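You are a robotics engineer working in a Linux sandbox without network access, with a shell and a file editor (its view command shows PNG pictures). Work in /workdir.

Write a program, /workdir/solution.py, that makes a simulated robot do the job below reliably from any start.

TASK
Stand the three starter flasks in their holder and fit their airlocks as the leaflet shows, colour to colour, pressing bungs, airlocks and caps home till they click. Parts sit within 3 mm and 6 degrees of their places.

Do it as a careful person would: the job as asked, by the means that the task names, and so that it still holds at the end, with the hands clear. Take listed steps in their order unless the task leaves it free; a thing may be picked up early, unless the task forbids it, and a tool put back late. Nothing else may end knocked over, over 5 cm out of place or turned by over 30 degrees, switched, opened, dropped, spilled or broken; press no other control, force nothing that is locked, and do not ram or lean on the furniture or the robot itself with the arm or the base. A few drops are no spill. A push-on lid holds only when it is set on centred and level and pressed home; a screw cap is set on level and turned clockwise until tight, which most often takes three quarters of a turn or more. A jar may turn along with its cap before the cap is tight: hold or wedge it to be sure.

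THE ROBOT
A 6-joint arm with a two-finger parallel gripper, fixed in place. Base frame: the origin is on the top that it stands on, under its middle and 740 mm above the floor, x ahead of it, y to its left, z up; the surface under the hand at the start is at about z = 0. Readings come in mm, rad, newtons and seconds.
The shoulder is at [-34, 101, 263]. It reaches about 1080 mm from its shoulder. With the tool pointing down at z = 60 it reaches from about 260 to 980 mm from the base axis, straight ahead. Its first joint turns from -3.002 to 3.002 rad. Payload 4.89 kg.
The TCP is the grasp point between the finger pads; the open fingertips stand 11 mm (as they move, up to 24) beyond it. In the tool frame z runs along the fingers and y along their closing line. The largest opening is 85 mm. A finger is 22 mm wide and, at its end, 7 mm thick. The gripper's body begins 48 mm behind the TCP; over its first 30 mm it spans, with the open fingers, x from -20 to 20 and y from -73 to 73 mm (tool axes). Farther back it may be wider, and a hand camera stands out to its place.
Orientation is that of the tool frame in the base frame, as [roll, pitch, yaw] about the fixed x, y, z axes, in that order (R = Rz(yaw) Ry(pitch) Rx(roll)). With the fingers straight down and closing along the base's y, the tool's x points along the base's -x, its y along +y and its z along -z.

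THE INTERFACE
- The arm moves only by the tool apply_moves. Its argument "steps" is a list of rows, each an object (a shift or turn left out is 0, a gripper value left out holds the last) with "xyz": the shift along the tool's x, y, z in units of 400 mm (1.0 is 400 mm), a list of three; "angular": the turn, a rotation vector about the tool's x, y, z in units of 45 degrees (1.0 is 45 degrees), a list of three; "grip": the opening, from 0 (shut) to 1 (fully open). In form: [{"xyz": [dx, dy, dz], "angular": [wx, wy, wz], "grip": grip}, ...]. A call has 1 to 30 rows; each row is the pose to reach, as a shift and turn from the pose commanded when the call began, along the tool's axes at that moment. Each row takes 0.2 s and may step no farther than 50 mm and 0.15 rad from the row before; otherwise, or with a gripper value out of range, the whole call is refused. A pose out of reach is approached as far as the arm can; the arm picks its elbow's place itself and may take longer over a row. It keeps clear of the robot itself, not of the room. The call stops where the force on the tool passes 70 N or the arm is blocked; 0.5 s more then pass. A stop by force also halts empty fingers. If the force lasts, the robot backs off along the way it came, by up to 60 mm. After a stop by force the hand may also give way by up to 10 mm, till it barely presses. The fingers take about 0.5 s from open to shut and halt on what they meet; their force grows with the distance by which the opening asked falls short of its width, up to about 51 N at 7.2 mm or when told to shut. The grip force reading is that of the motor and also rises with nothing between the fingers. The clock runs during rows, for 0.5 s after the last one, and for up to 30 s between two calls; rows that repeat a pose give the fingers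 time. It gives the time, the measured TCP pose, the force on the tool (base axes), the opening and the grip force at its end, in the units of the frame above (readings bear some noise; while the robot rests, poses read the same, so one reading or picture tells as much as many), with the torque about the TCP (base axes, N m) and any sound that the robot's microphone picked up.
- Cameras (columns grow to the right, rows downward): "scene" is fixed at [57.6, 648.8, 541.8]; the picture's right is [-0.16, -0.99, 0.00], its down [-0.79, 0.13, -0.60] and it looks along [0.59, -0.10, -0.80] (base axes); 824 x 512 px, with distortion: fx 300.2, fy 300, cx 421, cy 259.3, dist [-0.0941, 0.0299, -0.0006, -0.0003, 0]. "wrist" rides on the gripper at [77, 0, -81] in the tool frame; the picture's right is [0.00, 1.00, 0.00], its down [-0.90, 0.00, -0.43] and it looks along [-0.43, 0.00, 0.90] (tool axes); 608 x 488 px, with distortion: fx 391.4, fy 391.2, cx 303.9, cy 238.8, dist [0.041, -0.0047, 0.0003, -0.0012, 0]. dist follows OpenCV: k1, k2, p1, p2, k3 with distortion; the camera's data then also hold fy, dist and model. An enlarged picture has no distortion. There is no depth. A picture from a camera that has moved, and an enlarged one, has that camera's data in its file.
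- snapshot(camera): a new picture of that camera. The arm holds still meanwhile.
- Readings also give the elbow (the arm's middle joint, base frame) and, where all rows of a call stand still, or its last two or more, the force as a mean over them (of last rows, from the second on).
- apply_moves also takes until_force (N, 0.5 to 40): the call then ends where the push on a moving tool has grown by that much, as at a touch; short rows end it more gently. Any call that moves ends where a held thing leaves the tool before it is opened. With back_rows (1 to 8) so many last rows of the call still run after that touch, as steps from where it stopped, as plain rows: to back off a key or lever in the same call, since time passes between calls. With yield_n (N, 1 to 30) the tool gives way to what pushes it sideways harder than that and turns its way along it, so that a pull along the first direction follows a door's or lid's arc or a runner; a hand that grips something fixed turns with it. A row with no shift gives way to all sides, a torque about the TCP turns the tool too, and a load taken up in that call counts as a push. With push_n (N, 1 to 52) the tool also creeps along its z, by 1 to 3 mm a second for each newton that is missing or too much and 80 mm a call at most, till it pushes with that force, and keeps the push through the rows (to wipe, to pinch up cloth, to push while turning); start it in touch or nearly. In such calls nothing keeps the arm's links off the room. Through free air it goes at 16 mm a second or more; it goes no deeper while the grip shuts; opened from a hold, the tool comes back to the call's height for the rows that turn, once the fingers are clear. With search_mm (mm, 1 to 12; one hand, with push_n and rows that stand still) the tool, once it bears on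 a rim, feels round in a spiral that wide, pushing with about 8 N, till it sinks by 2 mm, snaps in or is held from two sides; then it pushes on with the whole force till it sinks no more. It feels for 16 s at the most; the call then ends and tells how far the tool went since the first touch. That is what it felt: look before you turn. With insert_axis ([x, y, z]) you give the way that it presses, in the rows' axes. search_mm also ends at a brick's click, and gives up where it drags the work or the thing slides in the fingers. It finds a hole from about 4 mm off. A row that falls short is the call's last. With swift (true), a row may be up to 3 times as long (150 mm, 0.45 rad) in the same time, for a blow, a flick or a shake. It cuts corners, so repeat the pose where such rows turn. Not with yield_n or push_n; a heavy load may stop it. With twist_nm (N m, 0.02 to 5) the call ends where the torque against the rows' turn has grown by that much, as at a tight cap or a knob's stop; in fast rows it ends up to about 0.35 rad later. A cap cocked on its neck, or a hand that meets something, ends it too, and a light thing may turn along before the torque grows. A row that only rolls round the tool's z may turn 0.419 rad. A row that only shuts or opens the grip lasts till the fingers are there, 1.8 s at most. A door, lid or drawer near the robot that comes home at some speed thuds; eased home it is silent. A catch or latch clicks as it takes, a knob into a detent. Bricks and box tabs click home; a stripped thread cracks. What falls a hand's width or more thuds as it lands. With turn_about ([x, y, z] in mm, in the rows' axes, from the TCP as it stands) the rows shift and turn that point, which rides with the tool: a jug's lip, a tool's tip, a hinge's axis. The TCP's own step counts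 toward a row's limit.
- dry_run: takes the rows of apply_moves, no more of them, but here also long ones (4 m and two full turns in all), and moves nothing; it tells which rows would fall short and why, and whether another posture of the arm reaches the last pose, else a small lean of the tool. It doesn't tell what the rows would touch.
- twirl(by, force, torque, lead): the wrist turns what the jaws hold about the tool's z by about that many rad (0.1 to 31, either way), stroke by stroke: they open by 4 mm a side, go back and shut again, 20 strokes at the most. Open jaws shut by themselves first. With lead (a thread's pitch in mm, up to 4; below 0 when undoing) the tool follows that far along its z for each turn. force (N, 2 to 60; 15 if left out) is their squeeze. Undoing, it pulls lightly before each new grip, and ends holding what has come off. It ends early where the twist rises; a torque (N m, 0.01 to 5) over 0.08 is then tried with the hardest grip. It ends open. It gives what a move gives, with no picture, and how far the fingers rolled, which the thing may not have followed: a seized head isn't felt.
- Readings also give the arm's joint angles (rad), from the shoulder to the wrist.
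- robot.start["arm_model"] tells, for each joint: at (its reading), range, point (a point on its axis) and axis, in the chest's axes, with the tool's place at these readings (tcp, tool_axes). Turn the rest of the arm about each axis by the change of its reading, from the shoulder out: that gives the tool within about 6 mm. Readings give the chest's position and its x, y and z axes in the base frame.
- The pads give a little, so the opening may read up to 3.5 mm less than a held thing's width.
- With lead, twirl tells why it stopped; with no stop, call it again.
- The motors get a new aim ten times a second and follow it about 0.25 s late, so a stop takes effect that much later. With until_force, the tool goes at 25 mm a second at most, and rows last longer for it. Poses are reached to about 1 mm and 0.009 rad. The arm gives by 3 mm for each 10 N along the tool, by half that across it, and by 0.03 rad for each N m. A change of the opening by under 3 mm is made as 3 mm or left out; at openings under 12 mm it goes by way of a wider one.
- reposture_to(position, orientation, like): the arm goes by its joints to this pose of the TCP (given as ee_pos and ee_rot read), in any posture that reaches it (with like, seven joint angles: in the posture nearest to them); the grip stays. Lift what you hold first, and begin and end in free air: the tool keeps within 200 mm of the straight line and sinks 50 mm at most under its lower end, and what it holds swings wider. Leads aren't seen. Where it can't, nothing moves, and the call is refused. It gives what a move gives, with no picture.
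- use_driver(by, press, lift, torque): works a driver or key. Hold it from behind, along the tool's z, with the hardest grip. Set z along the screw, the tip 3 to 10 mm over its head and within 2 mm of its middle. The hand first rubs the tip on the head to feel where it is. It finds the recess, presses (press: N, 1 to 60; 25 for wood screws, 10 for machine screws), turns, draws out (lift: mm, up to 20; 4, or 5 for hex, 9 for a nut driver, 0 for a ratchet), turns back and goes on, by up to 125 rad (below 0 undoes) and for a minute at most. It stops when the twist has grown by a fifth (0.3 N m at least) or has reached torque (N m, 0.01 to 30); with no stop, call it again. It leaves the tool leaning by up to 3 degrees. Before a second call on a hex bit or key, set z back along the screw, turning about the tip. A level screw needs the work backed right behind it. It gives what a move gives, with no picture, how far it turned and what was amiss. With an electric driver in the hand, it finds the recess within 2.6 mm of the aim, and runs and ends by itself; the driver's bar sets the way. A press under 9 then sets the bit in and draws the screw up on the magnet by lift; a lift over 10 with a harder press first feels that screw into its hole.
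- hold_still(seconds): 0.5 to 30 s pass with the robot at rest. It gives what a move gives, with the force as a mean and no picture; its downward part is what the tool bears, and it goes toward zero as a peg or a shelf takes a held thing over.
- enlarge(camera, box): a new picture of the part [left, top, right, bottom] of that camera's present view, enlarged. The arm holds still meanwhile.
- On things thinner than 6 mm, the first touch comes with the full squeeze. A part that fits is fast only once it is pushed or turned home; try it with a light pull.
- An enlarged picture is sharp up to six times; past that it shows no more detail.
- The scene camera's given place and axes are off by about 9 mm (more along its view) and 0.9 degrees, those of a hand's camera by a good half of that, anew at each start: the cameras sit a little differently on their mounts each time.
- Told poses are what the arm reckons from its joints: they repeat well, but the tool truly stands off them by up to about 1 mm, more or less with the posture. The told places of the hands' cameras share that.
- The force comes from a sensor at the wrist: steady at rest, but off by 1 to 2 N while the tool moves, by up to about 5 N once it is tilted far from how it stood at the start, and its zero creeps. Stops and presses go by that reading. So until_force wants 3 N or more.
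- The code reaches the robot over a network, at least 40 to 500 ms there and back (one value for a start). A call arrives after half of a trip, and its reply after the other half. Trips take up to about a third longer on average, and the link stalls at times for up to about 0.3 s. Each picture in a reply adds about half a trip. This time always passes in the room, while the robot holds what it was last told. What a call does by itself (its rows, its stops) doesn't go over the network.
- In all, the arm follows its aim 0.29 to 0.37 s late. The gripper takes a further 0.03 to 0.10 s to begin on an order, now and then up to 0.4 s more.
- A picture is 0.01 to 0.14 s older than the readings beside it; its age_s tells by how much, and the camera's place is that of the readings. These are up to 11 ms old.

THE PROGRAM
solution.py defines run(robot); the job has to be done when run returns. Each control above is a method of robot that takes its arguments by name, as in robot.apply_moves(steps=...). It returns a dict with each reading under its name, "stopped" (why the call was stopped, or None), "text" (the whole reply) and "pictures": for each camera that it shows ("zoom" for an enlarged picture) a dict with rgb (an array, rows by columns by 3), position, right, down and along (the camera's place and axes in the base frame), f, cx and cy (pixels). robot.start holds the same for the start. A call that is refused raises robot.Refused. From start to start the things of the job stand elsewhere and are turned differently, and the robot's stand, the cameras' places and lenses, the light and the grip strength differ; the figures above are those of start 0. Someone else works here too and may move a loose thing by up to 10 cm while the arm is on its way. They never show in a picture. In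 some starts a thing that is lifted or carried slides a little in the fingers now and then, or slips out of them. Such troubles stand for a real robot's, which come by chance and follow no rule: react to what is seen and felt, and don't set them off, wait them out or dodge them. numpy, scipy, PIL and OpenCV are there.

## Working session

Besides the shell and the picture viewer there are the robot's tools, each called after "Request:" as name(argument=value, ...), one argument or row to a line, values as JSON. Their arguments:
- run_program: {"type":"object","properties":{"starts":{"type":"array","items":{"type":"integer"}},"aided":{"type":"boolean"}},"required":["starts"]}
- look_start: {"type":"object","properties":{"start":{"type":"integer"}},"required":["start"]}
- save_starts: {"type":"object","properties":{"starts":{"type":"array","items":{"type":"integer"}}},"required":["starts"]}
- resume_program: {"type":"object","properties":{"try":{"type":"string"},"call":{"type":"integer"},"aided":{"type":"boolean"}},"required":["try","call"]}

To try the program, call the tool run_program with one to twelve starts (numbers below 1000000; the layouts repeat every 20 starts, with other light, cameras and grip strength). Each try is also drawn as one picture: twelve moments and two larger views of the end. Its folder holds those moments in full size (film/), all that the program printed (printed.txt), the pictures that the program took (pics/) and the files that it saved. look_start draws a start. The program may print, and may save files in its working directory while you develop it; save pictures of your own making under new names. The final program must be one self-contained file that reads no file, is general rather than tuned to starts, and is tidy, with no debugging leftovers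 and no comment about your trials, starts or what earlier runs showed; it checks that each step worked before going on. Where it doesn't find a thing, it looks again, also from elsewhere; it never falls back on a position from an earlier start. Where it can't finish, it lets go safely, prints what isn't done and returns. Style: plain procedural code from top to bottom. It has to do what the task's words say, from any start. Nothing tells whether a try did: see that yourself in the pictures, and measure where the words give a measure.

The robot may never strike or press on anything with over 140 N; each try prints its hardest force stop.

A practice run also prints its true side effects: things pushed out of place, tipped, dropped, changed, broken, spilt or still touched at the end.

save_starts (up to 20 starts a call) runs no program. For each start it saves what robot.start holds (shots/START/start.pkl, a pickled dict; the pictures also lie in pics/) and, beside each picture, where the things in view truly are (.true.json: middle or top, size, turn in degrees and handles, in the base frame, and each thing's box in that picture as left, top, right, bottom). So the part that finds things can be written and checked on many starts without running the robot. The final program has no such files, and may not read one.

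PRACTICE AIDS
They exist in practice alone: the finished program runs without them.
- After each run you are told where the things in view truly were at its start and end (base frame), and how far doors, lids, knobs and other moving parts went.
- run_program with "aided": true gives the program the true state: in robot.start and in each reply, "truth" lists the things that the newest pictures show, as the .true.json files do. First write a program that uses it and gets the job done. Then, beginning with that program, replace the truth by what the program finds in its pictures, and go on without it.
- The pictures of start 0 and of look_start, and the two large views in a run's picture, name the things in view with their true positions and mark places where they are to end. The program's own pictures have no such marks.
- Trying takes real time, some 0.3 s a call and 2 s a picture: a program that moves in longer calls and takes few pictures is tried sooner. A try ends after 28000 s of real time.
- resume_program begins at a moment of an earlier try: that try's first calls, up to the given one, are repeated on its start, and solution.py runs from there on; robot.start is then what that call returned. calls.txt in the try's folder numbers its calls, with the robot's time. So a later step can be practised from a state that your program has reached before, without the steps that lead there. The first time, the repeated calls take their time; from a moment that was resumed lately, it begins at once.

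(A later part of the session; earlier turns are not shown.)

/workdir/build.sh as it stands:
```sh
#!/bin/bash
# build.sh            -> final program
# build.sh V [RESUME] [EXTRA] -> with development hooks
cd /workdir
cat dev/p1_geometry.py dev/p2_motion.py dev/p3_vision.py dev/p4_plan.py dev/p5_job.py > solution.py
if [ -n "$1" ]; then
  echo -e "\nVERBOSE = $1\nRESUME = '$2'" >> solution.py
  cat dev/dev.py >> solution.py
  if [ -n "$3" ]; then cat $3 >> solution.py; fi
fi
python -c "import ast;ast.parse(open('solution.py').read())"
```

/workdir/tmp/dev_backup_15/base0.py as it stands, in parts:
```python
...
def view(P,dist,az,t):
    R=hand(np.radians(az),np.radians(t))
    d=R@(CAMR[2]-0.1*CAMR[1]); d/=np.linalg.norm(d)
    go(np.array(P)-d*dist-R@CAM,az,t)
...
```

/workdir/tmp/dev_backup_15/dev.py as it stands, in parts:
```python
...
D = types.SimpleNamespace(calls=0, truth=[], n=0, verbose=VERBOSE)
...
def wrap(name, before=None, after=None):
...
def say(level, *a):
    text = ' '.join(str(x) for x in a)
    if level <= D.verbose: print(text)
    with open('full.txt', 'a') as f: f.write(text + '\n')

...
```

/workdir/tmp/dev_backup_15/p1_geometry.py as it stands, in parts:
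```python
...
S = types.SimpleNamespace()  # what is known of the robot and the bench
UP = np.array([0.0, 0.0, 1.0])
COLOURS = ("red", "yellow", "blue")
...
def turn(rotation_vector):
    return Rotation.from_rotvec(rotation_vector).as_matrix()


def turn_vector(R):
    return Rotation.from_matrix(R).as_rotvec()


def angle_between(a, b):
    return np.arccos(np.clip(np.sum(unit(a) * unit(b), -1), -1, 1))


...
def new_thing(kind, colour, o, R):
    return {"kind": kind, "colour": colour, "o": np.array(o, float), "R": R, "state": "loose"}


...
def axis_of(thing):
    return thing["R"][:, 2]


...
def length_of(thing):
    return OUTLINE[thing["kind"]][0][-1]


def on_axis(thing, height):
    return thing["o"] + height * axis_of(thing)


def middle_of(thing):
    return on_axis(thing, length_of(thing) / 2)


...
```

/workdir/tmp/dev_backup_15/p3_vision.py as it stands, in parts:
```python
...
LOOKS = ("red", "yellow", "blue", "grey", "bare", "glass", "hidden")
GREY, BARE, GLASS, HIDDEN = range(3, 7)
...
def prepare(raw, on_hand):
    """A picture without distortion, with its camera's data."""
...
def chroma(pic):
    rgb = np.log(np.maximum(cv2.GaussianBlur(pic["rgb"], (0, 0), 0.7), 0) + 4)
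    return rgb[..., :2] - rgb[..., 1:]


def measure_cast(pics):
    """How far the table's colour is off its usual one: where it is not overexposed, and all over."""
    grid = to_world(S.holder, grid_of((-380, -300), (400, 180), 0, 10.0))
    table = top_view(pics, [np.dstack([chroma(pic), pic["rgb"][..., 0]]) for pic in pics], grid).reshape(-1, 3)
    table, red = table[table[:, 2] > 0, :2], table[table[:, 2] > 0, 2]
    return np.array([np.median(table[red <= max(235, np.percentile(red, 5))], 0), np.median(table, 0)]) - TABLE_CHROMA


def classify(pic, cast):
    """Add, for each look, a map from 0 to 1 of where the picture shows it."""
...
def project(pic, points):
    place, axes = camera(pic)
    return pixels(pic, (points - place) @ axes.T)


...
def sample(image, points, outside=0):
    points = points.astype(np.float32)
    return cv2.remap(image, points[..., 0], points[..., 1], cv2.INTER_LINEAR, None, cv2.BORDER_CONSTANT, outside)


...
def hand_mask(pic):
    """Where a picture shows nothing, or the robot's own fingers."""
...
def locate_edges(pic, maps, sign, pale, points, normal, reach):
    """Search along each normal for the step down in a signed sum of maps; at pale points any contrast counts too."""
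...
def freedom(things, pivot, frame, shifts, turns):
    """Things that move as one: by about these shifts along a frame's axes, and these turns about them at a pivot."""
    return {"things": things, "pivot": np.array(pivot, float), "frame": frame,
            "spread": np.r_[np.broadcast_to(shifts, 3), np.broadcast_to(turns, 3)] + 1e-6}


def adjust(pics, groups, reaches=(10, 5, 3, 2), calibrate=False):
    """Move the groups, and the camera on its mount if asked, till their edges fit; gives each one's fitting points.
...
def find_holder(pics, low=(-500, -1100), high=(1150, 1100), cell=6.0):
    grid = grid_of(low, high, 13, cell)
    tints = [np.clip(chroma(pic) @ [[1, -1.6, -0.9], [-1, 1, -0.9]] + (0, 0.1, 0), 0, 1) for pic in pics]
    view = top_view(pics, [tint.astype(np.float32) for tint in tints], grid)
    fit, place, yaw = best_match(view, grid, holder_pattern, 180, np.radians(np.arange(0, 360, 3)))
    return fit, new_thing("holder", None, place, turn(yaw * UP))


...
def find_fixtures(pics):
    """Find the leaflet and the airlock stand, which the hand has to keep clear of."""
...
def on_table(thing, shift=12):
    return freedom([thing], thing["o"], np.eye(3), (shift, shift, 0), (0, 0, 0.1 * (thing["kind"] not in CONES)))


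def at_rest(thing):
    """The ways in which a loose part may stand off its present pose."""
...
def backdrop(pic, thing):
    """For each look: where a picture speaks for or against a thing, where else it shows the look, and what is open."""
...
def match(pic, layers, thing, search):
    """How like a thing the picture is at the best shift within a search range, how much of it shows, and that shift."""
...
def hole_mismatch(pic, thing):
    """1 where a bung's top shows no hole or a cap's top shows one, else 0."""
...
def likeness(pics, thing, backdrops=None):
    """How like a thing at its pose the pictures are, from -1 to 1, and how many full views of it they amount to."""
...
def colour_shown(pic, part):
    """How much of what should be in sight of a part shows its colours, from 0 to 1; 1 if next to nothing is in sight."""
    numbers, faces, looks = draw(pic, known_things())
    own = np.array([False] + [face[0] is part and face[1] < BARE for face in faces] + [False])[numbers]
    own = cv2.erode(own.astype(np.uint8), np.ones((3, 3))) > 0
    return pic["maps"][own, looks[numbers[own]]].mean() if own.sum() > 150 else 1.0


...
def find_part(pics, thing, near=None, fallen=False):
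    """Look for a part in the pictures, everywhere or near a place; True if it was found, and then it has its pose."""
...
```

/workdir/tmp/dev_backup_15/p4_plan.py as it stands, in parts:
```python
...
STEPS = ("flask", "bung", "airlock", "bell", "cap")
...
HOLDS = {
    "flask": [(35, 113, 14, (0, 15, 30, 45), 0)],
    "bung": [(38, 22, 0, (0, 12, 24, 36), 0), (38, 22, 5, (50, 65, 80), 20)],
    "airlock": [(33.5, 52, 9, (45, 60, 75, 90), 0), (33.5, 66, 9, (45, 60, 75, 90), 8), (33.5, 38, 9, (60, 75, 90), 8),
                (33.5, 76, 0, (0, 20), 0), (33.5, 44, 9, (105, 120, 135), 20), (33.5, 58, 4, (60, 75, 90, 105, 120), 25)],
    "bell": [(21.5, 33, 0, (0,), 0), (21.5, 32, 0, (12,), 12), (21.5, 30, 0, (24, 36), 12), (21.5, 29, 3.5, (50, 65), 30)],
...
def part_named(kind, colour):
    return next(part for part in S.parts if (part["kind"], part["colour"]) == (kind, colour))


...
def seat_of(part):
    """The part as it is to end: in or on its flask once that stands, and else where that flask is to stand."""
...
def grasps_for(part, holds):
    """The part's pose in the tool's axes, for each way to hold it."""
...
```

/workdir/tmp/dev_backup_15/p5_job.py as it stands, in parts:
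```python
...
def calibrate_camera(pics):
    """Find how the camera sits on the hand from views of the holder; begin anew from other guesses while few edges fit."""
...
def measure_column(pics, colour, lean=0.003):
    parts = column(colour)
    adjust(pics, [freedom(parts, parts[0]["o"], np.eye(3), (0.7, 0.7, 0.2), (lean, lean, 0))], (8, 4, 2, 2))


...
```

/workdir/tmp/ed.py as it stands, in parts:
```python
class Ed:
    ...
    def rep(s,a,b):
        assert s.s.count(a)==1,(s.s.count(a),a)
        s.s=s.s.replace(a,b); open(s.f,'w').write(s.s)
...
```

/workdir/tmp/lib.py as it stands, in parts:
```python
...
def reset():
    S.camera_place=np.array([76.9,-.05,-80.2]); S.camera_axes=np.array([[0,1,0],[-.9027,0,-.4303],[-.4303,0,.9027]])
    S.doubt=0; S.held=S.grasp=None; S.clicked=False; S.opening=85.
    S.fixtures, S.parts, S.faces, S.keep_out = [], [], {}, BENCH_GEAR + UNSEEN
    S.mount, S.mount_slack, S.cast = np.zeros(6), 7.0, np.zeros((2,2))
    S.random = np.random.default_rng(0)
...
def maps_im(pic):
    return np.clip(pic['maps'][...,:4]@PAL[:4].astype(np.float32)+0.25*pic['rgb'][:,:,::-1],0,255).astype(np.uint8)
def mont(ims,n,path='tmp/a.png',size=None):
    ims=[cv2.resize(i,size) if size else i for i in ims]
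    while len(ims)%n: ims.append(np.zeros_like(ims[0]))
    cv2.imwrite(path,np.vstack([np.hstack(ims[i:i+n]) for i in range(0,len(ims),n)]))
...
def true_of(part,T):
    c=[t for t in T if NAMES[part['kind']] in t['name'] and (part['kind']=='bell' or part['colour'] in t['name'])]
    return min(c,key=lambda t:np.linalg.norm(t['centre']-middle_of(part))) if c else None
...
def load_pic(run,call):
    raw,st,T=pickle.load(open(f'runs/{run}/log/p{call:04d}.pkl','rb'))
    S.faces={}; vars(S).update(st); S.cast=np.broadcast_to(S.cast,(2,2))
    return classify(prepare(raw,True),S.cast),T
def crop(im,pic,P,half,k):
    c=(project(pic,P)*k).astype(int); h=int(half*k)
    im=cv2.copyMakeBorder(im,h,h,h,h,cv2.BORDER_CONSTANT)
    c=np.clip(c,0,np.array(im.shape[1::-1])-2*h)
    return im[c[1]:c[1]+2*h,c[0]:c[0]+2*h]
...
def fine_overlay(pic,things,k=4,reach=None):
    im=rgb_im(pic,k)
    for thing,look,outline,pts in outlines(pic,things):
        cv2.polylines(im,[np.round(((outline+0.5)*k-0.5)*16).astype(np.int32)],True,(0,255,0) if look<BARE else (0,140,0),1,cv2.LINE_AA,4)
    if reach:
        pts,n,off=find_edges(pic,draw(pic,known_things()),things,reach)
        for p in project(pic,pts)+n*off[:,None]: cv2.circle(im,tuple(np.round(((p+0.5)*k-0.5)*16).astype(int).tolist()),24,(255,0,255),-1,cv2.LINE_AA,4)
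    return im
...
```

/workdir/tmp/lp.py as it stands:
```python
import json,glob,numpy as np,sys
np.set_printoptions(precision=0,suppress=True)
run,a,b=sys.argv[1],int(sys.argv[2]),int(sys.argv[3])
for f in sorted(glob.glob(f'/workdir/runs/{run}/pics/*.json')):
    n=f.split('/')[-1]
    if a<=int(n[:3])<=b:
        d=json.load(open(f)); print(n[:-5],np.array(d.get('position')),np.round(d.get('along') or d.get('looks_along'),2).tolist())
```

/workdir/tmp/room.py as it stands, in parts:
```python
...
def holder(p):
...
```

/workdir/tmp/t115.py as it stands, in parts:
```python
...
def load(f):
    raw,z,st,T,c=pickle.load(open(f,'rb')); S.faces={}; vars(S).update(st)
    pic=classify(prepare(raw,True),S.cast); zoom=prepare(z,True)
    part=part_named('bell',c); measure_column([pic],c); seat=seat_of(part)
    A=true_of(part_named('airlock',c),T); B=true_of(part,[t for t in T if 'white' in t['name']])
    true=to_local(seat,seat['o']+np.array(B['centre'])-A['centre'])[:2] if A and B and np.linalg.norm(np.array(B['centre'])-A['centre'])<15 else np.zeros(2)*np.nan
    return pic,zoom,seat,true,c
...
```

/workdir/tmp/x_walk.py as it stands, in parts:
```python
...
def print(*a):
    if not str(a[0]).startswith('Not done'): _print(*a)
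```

```bash
cd /workdir; cat tmp/mp.py; awk '{printf "%s:%s:%s ", $1,$2,substr($4,1,4)}' runs/130_start2073/calls.txt | tr ' ' '\n' | sed -n 255,330p | tr '\n' ' '; echo; python tmp/lp.py 130_start2073 255 340 | cut -c1-100; grep -h "cap: it did not go in" runs/1[012]*/printed.txt | wc -l; grep -l "cap: it did not go in" runs/1[0-3]*/printed.txt; ls -d runs/1[0-3]* | wc -l
```

```text
import cv2,numpy as np,sys
run=sys.argv[1]; ns=sys.argv[2:]
ims=[cv2.resize(cv2.imread(f'/workdir/runs/{run}/pics/{int(n):03d}_wrist.png'),(456,366)) for n in ns]
while len(ims)%3: ims.append(ims[0]*0)
cv2.imwrite('/workdir/tmp/a.png',np.vstack([np.hstack(ims[i:i+3]) for i in range(0,len(ims),3)]))
255:461.4:appl 256:462.4:appl 257:463.6:appl 258:465.4:appl 259:465.6:snap 260:469.0:appl 261:469.1:snap 262:469.5:enla 263:475.2:appl 264:475.3:snap 265:476.9:appl 266:479.1:appl 267:480.3:appl 268:481.8:appl 269:484.8:appl 270:484.9:snap 271:486.4:appl 272:486.5:snap 273:488.1:appl 274:490.5:appl 275:491.5:appl 276:492.6:appl 277:493.6:appl 278:494.6:appl 279:495.6:appl 280:496.6:appl 281:497.7:appl 282:498.7:appl 283:499.7:appl 284:500.9:appl 285:502.8:appl 286:504.0:appl 287:504.1:snap 288:506.3:appl 289:506.5:snap 290:507.9:appl 291:508.1:snap 292:510.6:appl 293:510.8:snap 294:513.9:appl 295:514.0:snap 296:516.9:appl 297:517.1:snap 298:519.1:appl 299:519.2:snap 300:521.9:appl 301:522.0:snap 302:524.0:appl 303:524.2:snap 304:527.9:appl 305:528.1:snap 306:530.7:appl 307:530.8:snap 308:534.9:appl 309:535.0:snap 310:537.2:appl 311:537.4:snap 312:540.9:appl 313:541.0:snap 314:543.8:appl 315:544.0:snap 316:546.4:appl 317:546.6:snap 318:549.0:appl 319:549.1:snap 320:551.4:appl 321:551.5:snap 322:554.2:appl 323:554.4:snap 324:556.4:appl 325:556.5:snap 326:558.5:appl 327:558.7:snap 328:560.6:appl 329:560.8:snap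 330:563.6:appl 
259_wrist [ 455. -236.  384.] [0.25, 0.26, -0.93]
273_wrist [ 457. -233.  407.] [0.25, 0.26, -0.93]
275_wrist [ 515. -179.  417.] [-0.01, 0.05, -1.0]
276_zoom [ 515. -179.  417.] [-0.01, 0.05, -1.0]
279_wrist [519.  25. 190.] [0.37, -0.48, -0.79]
285_wrist [ 465. -231.  361.] [-0.56, 0.24, -0.8]
296_wrist [ 479. -234.  382.] [-0.56, 0.23, -0.8]
298_wrist [ 394. -188.  414.] [-0.11, -0.12, -0.99]
299_zoom [ 394. -188.  414.] [-0.11, -0.12, -0.99]
301_wrist [854. 102. 191.] [-0.06, -0.22, -0.97]
307_wrist [ 591. -133.  382.] [0.03, -0.23, -0.97]
309_wrist [ 591. -130.  393.] [0.03, -0.23, -0.97]
325_wrist [ 590. -178.  467.] [0.04, -0.16, -0.99]
327_wrist [ 599. -291.  440.] [-0.05, 0.33, -0.94]
329_wrist [ 599. -287.  389.] [-0.05, 0.16, -0.99]
331_wrist [ 719. -119.  312.] [-0.34, -0.3, -0.89]
334_wrist [510. -33. 402.] [0.29, -0.39, -0.87]
336_wrist [ 584. -184.  467.] [0.15, 0.02, -0.99]
338_wrist [599. -57. 420.] [0.1, -0.52, -0.85]
340_wrist [619. 107. 440.] [-0.11, -0.4, -0.91]
5
runs/107_start1146/printed.txt
runs/113_start119/printed.txt
runs/121_start2053/printed.txt
runs/128_start2057/printed.txt
runs/130_start2072/printed.txt
146
```

```bash
cd /workdir; cat > tmp/mp2.py <<'E'
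import cv2,numpy as np,sys
run=sys.argv[1]; ns=sys.argv[2:]
ims=[cv2.imread(f'/workdir/runs/{run}/pics/{int(n):03d}_wrist.png') for n in ns]
while len(ims)%3: ims.append(ims[0]*0)
cv2.imwrite('/workdir/tmp/a.png',np.vstack([np.hstack(ims[i:i+3]) for i in range(0,len(ims),3)]))
E
python tmp/mp2.py 130_start2073 301 307 309 325 327 329
```

```text
(no output)
```

View /workdir/tmp/a.png

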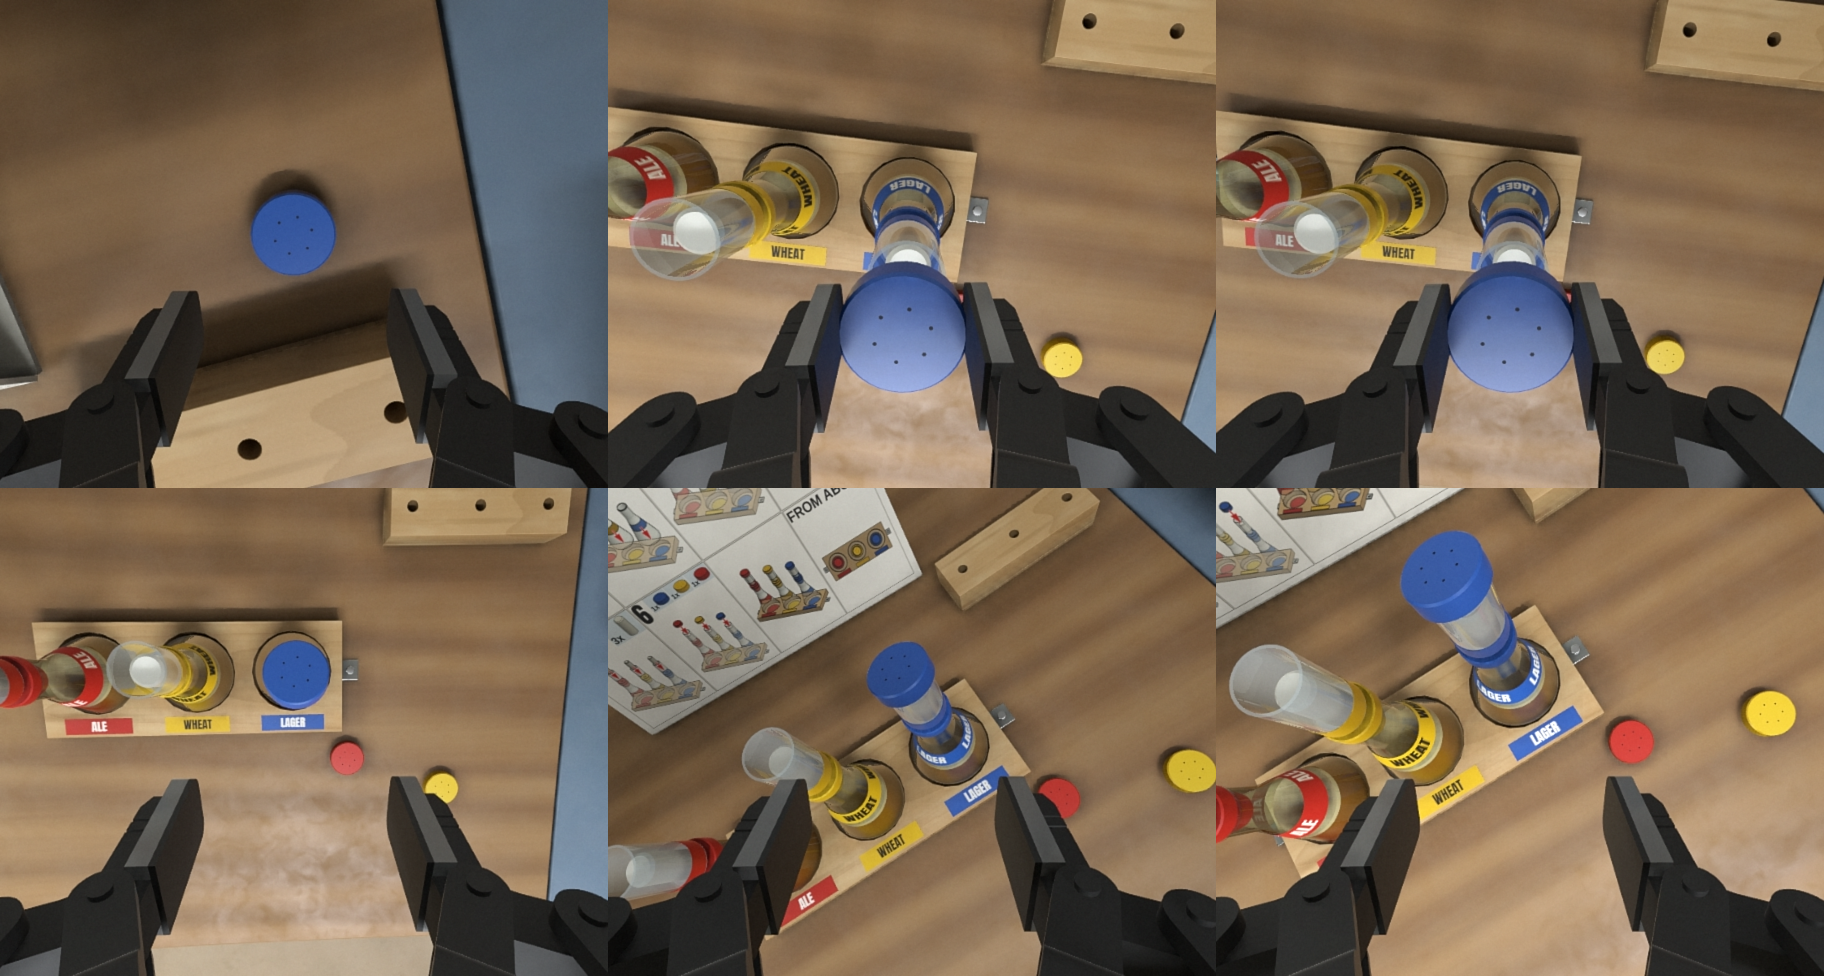

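```bash
cd /workdir; cat runs/130_start2073/pics/307_wrist.json | head -c 600; echo; cat tmp/lp.py; cat > tmp/un.py <<'E'
import json,glob
def upic(run,n,width=85.,cls=True):
    j=json.load(open(f'runs/{run}/pics/{n:03d}_wrist.json')); j['rgb']=cv2.imread(f'runs/{run}/pics/{n:03d}_wrist.png')[:,:,::-1]
    j.setdefault('f',j.get('fx')); S.width=width
    p=prepare(j,True)
    return classify(p,S.cast) if cls else p
def usurvey(run):
    reset()
    st=json.load(open(f'runs/{run}/pics/000_wrist.json'))
    ns=sorted(int(f.split('/')[-1][:-10]) for f in glob.glob(f'runs/{run}/pics/*_wrist.png'))[1:10]
    pics=[upic(run,n) for n in ns]
    fit,S.holder=find_holder(pics[:1],cell=5.); adjust(pics[:1],[on_table(S.holder,20)],(14,8,4))
    S.cast=measure_cast(pics)
    for p in pics: classify(p,S.cast)
    calibrate_camera(pics); find_fixtures(pics)
    S.parts = [dict(new_thing(kind, colour, S.holder["o"], np.eye(3)), state="lost", failures=0, moves=0) for kind in ("flask", "bung", "cap", "airlock", "bell") for colour in COLOURS]
    found = [part for part in S.parts if find_part(pics, part)]
    adjust(pics, [on_table(S.holder)] + [at_rest(part) for part in found], (4, 3, 2), calibrate=True)
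    print(ns,S.holder['o'],S.mount,len(found))
    return pics
E
cat > tmp/t221.py <<'E'
exec(open('/workdir/tmp/lib.py').read()); exec(open('/workdir/tmp/un.py').read())
run='130_start2073'; usurvey(run)
for k in STEPS[:4]:
    for c in COLOURS: p=part_named(k,c); p.update(seat_of(p))
pickle.dump({k:v for k,v in vars(S).items() if k!='faces'},open('tmp/s2073.pkl','wb'))
cap=part_named('cap','blue'); print(cap['o']); cap['state']='lost'
pics=[upic(run,n,59) for n in (325,327)]
measure_column(pics,'blue'); seat=seat_of(cap); print('seat',seat['o'])
cap.update(seat,o=on_axis(seat,4.5),state='seated')
print(adjust(pics,[freedom([cap],cap['o'],seat['R'],(1,1,6),(.05,.05,0))],(16,8,4,2)),middle_of(cap),axis_of(cap),likeness(pics,cap),[match(p,backdrop(p,cap),cap,2) for p in pics],[hole_mismatch(p,cap) for p in pics],[colour_shown(p,cap) for p in pics])
mont([crop(fine_overlay(p,[cap],4),p,middle_of(cap),70,4) for p in pics],2)
E
python tmp/t221.py
```

```text
{"position": [590.8, -133.4, 382.2], "right": [0.9918, 0.1284, 0.0015], "down": [0.1244, -0.9639, 0.2351], "along": [0.0317, -0.233, -0.972], "f": 391.4, "cx": 303.9, "cy": 238.8, "fy": 391.2, "dist": [0.041, -0.0047, 0.0003, -0.0012, 0], "model": "radial", "age_s": 0.075}
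import json,glob,numpy as np,sys
np.set_printoptions(precision=0,suppress=True)
run,a,b=sys.argv[1],int(sys.argv[2]),int(sys.argv[3])
for f in sorted(glob.glob(f'/workdir/runs/{run}/pics/*.json')):
    n=f.split('/')[-1]
    if a<=int(n[:3])<=b:
        d=json.load(open(f)); print(n[:-5],np.array(d.get('position')),np.round(d.get('along') or d.get('looks_along'),2).tolist())
[5, 8, 10, 13, 15, 17, 20, 22, 26] [ 490.5  -192.79    0.  ] [ 3.18  2.62 -0.93 -0.01  0.    0.01] 15
[841.82  59.19  -0.  ]
seat [ 599.31 -193.6   215.14]
[167] [ 598.75 -189.52  225.24] [-0.03  0.31  0.95] (np.float32(0.37509316), np.float32(0.253553)) [(np.float32(9.251859e-17), np.float32(-3.7007435e-17), array([-2, -1])), (np.float32(0.44380444), np.float32(0.253553), array([1, 1]))] [0.0, 0.0] [np.float32(0.99729663), np.float32(0.99212754)]
```

```bash
cd /workdir; cat > tmp/t222.py <<'E'
exec(open('/workdir/tmp/lib.py').read()); exec(open('/workdir/tmp/un.py').read())
run='130_start2073'; S.faces={}; vars(S).update(pickle.load(open('tmp/s2073.pkl','rb')))
part=part_named('cap','blue'); ims=[]
for n in (307,309):
    pic=upic(run,n,40.5); S.p,S.R,_=pic['hand']; print('tool',S.p,S.R[:,2],UP@S.R)
    g=min(grasps_for(part,HOLDS['cap'][:1]),key=lambda g:angle_between((S.R@g['R'])[:,2],UP)); S.grasp=g; S.held=part
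    start=dict(part,o=S.p+S.R@g['o'],R=S.R@g['R'],state='held'); grip=on_axis(start,g['height']); print('nominal',start['o'],axis_of(start))
    z=S.R[:,2]
    for name,slip,swing in (('0',0*UP,0),('s+',-2*UP,.14),('s-',-2*UP,-.14),('d5',-5*UP,0),('d10',-10*UP,0),('z+',7*z,0),('z-',-7*z,0),('s++',0*UP,.4),('s--',0*UP,-.4)):
        pivot,twist,shift=grip+slip,turn(swing*S.R[:,1]),3 if slip.any() else 1.5
        part.update(start,o=pivot+twist@(start['o']-grip),R=twist@start['R'])
        k=adjust([pic],[freedom([part],pivot,S.R,(shift,.5,shift),(.005,.06 if swing else .005,.005))],(12,6,3,2))[0]
        print(n,name,k,(middle_of(part)-middle_of(start))@S.R,middle_of(part)-middle_of(start),np.degrees(turn_vector(S.R.T@part['R']@start['R'].T@S.R))[1].round(1))
        if n==307 and name in('0','s+','s-','d10','z+','s--'): ims.append(crop(fine_overlay(pic,[part],3),pic,middle_of(start),90,3))
mont(ims,3)
E
python tmp/t222.py
```

```text
tool [ 598.53 -191.62  287.88] [-0.02  0.2  -0.98] [ 0.21  0.   -0.98]
nominal [ 598.74 -192.91  262.38] [-0.  0.  1.]
307 0 24 [-0.04 -0.01  0.13] [-0.01 -0.01 -0.14] 0.0
307 s+ 25 [ 0.2   0.09 -0.2 ] [0.07 0.16 0.23] 5.1
307 s- 29 [-0.37  0.11  0.77] [ 0.13 -0.18 -0.83] -3.7
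307 d5 27 [-2.56  0.08  4.68] [ 0.29 -1.52 -5.11] 0.0
307 d10 29 [-4.39 -0.25  8.07] [ 0.1  -2.64 -8.8 ] 0.0
307 z+ 31 [-3.78 -0.24  6.94] [ 0.06 -2.28 -7.57] 0.0
307 z- 22 [ 2.46  0.06 -4.45] [-0.14  1.49  4.86] -0.0
307 s++ 24 [ 1.31  0.35 -1.35] [0.21 1.04 1.59] 13.1
307 s-- 23 [0.44 0.08 0.34] [ 0.02  0.51 -0.24] -22.2
tool [ 598.84 -188.67  299.05] [-0.02  0.2  -0.98] [ 0.21  0.   -0.98]
nominal [ 599.05 -189.94  273.55] [-0.  0.  1.]
309 0 23 [-0.01 -0.05  0.06] [-0.05 -0.01 -0.06] -0.0
309 s+ 23 [ 0.25  0.06 -0.29] [0.03 0.19 0.34] 5.2
309 s- 35 [-0.47 -0.07  0.57] [-0.02 -0.34 -0.65] -1.9
309 d5 26 [-3.07 -0.07  5.62] [ 0.18 -1.84 -6.13] -0.0
309 d10 27 [-4.95 -0.17  9.05] [ 0.23 -2.97 -9.88] 0.0
309 z+ 26 [-3.22 -0.08  5.88] [ 0.18 -1.92 -6.42] 0.0
309 z- 24 [ 0.22 -0.11 -0.36] [-0.12  0.13  0.39] 0.0
309 s++ 22 [ 1.4   0.27 -1.42] [0.13 1.1  1.68] 13.3
309 s-- 24 [0.43 0.01 0.28] [-0.05  0.48 -0.19] -22.5
```

View /workdir/tmp/a.png

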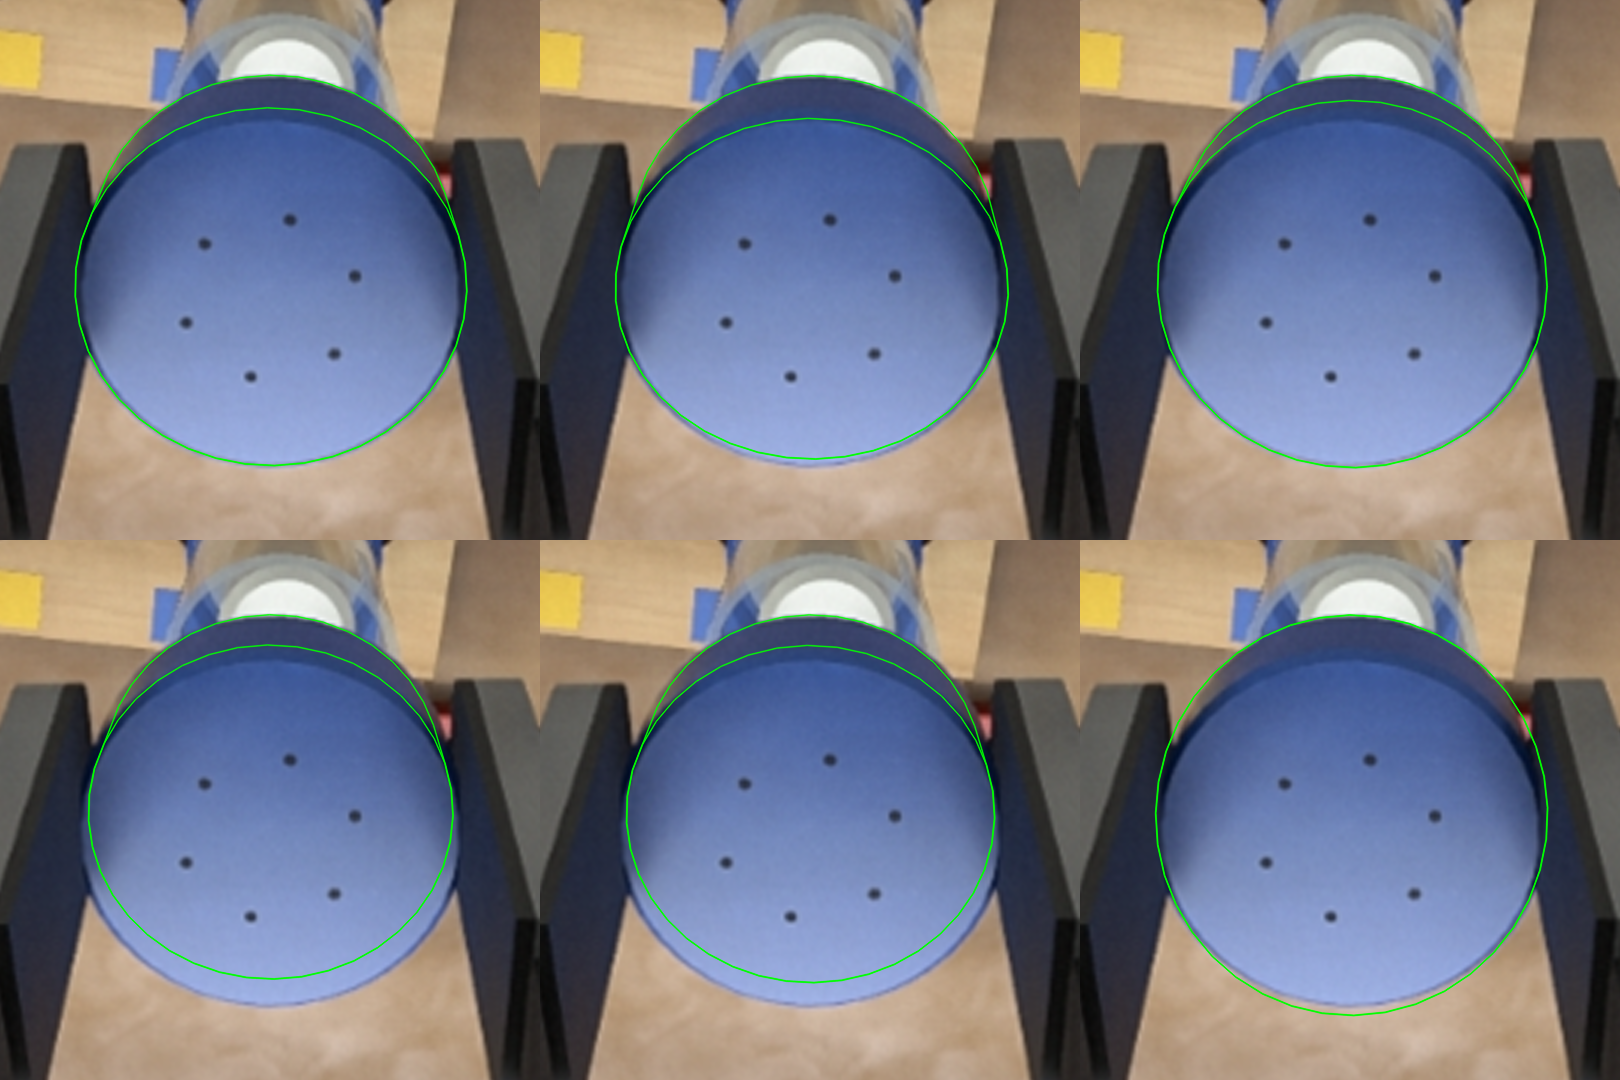

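```bash
cd /workdir; cat > tmp/t223.py <<'E'
exec(open('/workdir/tmp/lib.py').read()); exec(open('/workdir/tmp/un.py').read())
run='130_start2073'; S.faces={}; vars(S).update(pickle.load(open('tmp/s2073.pkl','rb')))
part=part_named('cap','blue'); ims=[]
pic=upic(run,307,40.5); S.p,S.R,_=pic['hand']
g=min(grasps_for(part,HOLDS['cap'][:1]),key=lambda g:angle_between((S.R@g['R'])[:,2],UP)); S.grasp=g; S.held=part
part.update(o=S.p+S.R@g['o'],R=S.R@g['R'],state='held')
def two(pic,part):
    m=cv2.resize(maps_im(pic),None,fx=2,fy=2); m[cv2.resize(hand_mask(pic).astype(np.uint8),None,fx=2,fy=2)>0]//=2
    return [crop(fine_overlay(pic,[part],2,3),pic,middle_of(part),95,2),crop(m,pic,middle_of(part),95,2)]
ims+=two(pic,part); print(S.cast,pic['rgb'][385,295],chroma(pic)[385,295],pic['rgb'][400,295])
R=pickle.load(open('tmp/slides0.pkl','rb'))+pickle.load(open('tmp/slides1.pkl','rb'))
C=sorted([(r[4]['0'][0],r[0],r[1]) for r in R if r[2]=='cap' and r[3]=='0'])
print([c[0] for c in C])
for n,run,call in C[:5]:
    pic,T=load_pic(run,call); ims+=two(pic,S.held)
mont(ims,4)
E
python tmp/t223.py
```

```text
[[-0.08 -0.03]
 [-0.08 -0.03]] [154.76 173.87 222.79] [-0.11 -0.25] [197.39 172.06 151.46]
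[np.int64(41), np.int64(43), np.int64(45), np.int64(45), np.int64(45), np.int64(47), np.int64(52), np.int64(54), np.int64(63), np.int64(67), np.int64(71), np.int64(71), np.int64(77), np.int64(78), np.int64(83), np.int64(83), np.int64(85), np.int64(85), np.int64(85), np.int64(87), np.int64(87), np.int64(88), np.int64(89), np.int64(89), np.int64(89), np.int64(89), np.int64(89), np.int64(90), np.int64(90), np.int64(90), np.int64(90), np.int64(92), np.int64(93), np.int64(95), np.int64(96), np.int64(97), np.int64(98), np.int64(99), np.int64(99), np.int64(99)]
```

View /workdir/tmp/a.png

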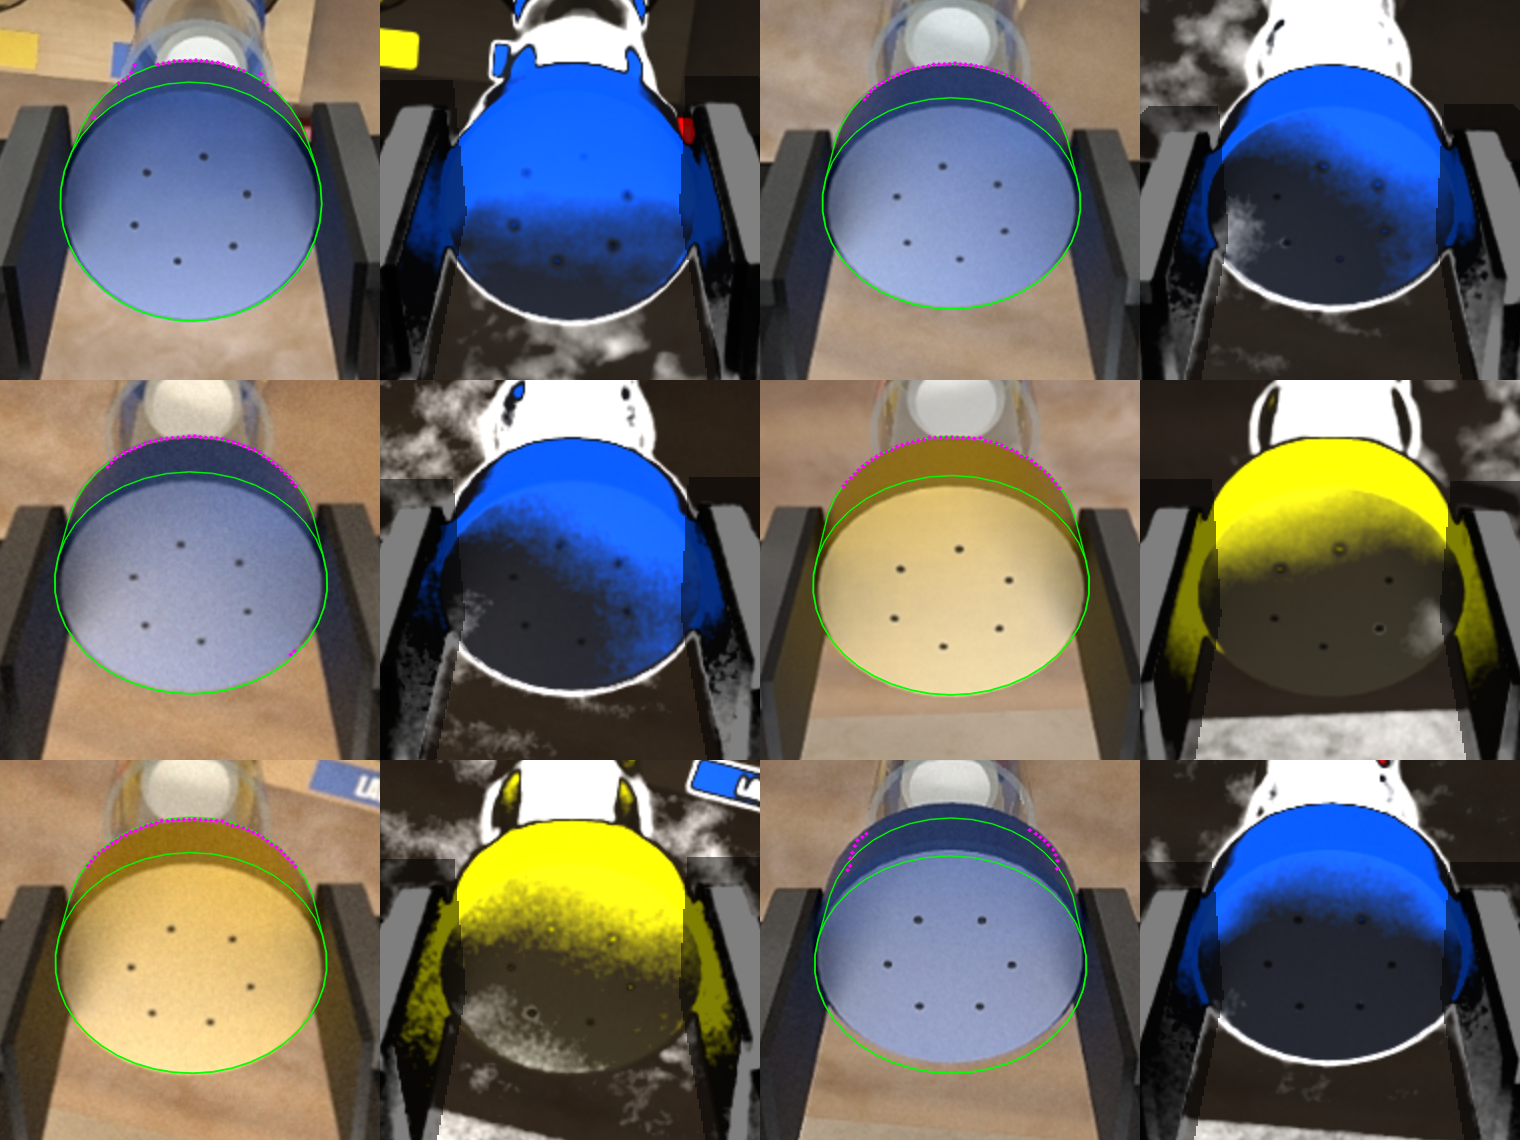

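```bash
cd /workdir; cat > tmp/e4.py <<'E'
import sys; sys.path.insert(0,'/workdir/tmp')
from ed import Ed
e=Ed('p3_vision')
e.rep('''    return locate_edges(pic, pic["maps"], sign, (inner == GREY) & (outer >= GREY), points, normal, reach)
''','''    pale = (inner == GREY) & (outer >= GREY)
    if things[0] is S.held and S.held["kind"] == "cap":  # its glossy top loses its colour where it mirrors a lamp
        inside = sample(pic["maps"], (project(pic, points) - (reach + 3) * normal)[None])[0]
        pale |= inside[:, LOOKS.index(S.held["colour"])] < 0.6
    return locate_edges(pic, pic["maps"], sign, pale, points, normal, reach)
''')
E
python tmp/e4.py; cat > tmp/t224.py <<'E'
exec(open('/workdir/tmp/lib.py').read())
cv2.setNumThreads(1)
rows=pickle.load(open('tmp/loads.pkl','rb'))
rng=np.random.default_rng(1)
good=[r for r in rows if int(r[0][:3])>=99 and r[8] and r[9]==1 and np.linalg.norm(r[3])<3.2 and abs(r[6])<2 and r[2]=='cap']
if sys.argv[1]=='old':
    exec(open('tmp/dev_backup_15/p3_vision.py').read())
sel=[good[i] for i in rng.permutation(len(good))[:130]]
out=[]
for r in sel:
    pic,T=load_pic(r[0],r[1]); part=S.held; real=dict(part); true=np.array(true_of(part,T)['centre'])
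    x,z=S.R[:,0],S.R[:,2]
    H={'0':(0*z,0),'d5':(-5*UP,0),'d10':(-10*UP,0),'s+':(-2*UP,.14),'s-':(-2*UP,-.14),'z+':(7*z,0),'z-':(-7*z,0)}
    for sn,s in (('0',0*z),('z+',6*z),('z-',-8*z),('d',-4*UP)):
        start=dict(real,o=real['o']-s); grip=on_axis(start,S.grasp['height']); F={}
        for hn,(h,swing) in H.items():
            pivot,twist,shift=grip+h,turn(swing*S.R[:,1]),3 if hn!='0' else 1.5
            part.update(o=pivot+twist@(start['o']-grip),R=twist@start['R'])
            n=adjust([pic],[freedom([part],pivot,S.R,(shift,.5,shift),(.005,.06 if swing else .005,.005))],(12,6,3,2))[0]
            F[hn]=(n,(middle_of(part)-true),(part['o']-real['o']))
        out.append((r[0],r[1],r[2],sn,F,UP@S.R,0))
    pickle.dump(out,open(f'tmp/caps_{sys.argv[1]}.pkl','wb'))
E
(timeout 560 python tmp/t224.py old & timeout 560 python tmp/t224.py new; wait); cat > tmp/t225.py <<'E'
import pickle,numpy as np,sys
for v in sys.argv[1:]:
    R=pickle.load(open(f'/workdir/tmp/caps_{v}.pkl','rb')); print(v,len(R)//4,'counts',np.percentile([r[4]['0'][0] for r in R if r[3]=='0'],(0,5,25,50)))
    for add in (20,60,100):
        o={}
        for run,call,kind,sn,F,up,ca in R:
            B={'0':1,'d5':.92,'d10':.92,'s+':.77,'s-':.77,'z+':.85,'z-':.85}
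            h=max(F,key=lambda h:B[h]*(F[h][0]+add)); o.setdefault(sn,[]).append(F[h][1])
        print('  ',add,' | '.join(f"{sn}: xy>1.5 {np.mean(np.linalg.norm(np.array(e)[:,:2],axis=1)>1.9)*100:3.0f}% z>2.5 {np.mean(abs(np.array(e)[:,2])>2.5)*100:3.0f}% z>5 {np.mean(abs(np.array(e)[:,2])>5)*100:3.0f}%" for sn,e in o.items()))
E
python tmp/t225.py old new; python tmp/t222.py | grep ^30
```

```text
old 130 counts [41.   45.   72.75 88.  ]
   20 0: xy>1.5   2% z>2.5   1% z>5   1% | z+: xy>1.5   5% z>2.5   7% z>5   1% | z-: xy>1.5  12% z>2.5  12% z>5   2% | d: xy>1.5   2% z>2.5   2% z>5   1%
   60 0: xy>1.5   2% z>2.5   1% z>5   1% | z+: xy>1.5   6% z>2.5   8% z>5   1% | z-: xy>1.5  12% z>2.5  12% z>5   2% | d: xy>1.5   2% z>2.5   1% z>5   1%
   100 0: xy>1.5   2% z>2.5   1% z>5   1% | z+: xy>1.5   6% z>2.5   8% z>5   1% | z-: xy>1.5  12% z>2.5  12% z>5   2% | d: xy>1.5   2% z>2.5   1% z>5   1%
new 130 counts [59.   66.45 87.   90.  ]
   20 0: xy>1.5   2% z>2.5   1% z>5   1% | z+: xy>1.5   2% z>2.5   1% z>5   0% | z-: xy>1.5   3% z>2.5   1% z>5   1% | d: xy>1.5   0% z>2.5   0% z>5   0%
   60 0: xy>1.5   2% z>2.5   1% z>5   1% | z+: xy>1.5   2% z>2.5   1% z>5   1% | z-: xy>1.5   3% z>2.5   1% z>5   1% | d: xy>1.5   0% z>2.5   0% z>5   0%
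   100 0: xy>1.5   2% z>2.5   1% z>5   1% | z+: xy>1.5   2% z>2.5   1% z>5   1% | z-: xy>1.5   3% z>2.5   1% z>5   1% | d: xy>1.5   0% z>2.5   0% z>5   0%
307 0 85 [ 0.24  0.02 -0.39] [-0.    0.16  0.44] -0.0
307 s+ 87 [ 0.37  0.04 -0.68] [0.01 0.22 0.74] 1.2
307 s- 84 [ 0.04 -0.01  0.08] [-0.02  0.05 -0.07] -2.0
307 d5 85 [ 0.23  0.02 -0.38] [-0.    0.15  0.42] -0.0
307 d10 85 [ 0.21  0.01 -0.35] [-0.    0.13  0.38] -0.0
307 z+ 85 [ 0.22  0.02 -0.37] [-0.    0.14  0.41] -0.0
307 z- 28 [  8.7    0.13 -15.81] [-0.58  5.22 17.27] -0.1
307 s++ 86 [ 0.69  0.04 -1.29] [-0.01  0.41  1.41] 3.3
307 s-- 76 [0.26 0.21 1.23] [ 0.15  0.53 -1.15] -17.9
309 0 83 [ 0.22  0.01 -0.38] [-0.    0.13  0.42] -0.0
309 s+ 87 [ 0.34  0.03 -0.65] [-0.    0.2   0.71] 1.1
309 s- 84 [ 0.04 -0.    0.05] [-0.01  0.05 -0.04] -1.8
309 d5 83 [ 0.2   0.01 -0.36] [-0.    0.12  0.4 ] -0.0
309 d10 83 [ 0.18  0.01 -0.33] [-0.    0.11  0.36] -0.0
309 z+ 83 [ 0.19  0.01 -0.35] [-0.    0.12  0.38] -0.0
309 z- 26 [  7.15   0.36 -13.05] [-0.22  4.3  14.25] -0.1
309 s++ 84 [ 0.67  0.08 -1.26] [0.03 0.4  1.37] 3.2
309 s-- 75 [0.32 0.23 1.15] [ 0.16  0.57 -1.06] -17.8
```

```bash
cd /workdir; cat > tmp/x_seat.py <<'E'
def two_views(part,tag):
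    if part['kind'] in ('flask','bell') or S.held is not None: return
    seat=seat_of(part); calls=[]
    pics=view(on_axis(seat,length_of(seat)),240); calls.append(D.calls)
    pics+=view(middle_of(seat),240,pics); calls.append(D.calls)
    say(1,'SEATVIEW',part['kind'],part['colour'],tag,len(pics),*calls)
wrap('fit',before=lambda part: two_views(part,0),after=lambda out,part: two_views(part,1))
E
./build.sh 0 "" tmp/x_seat.py
```

```text
(no output)
```

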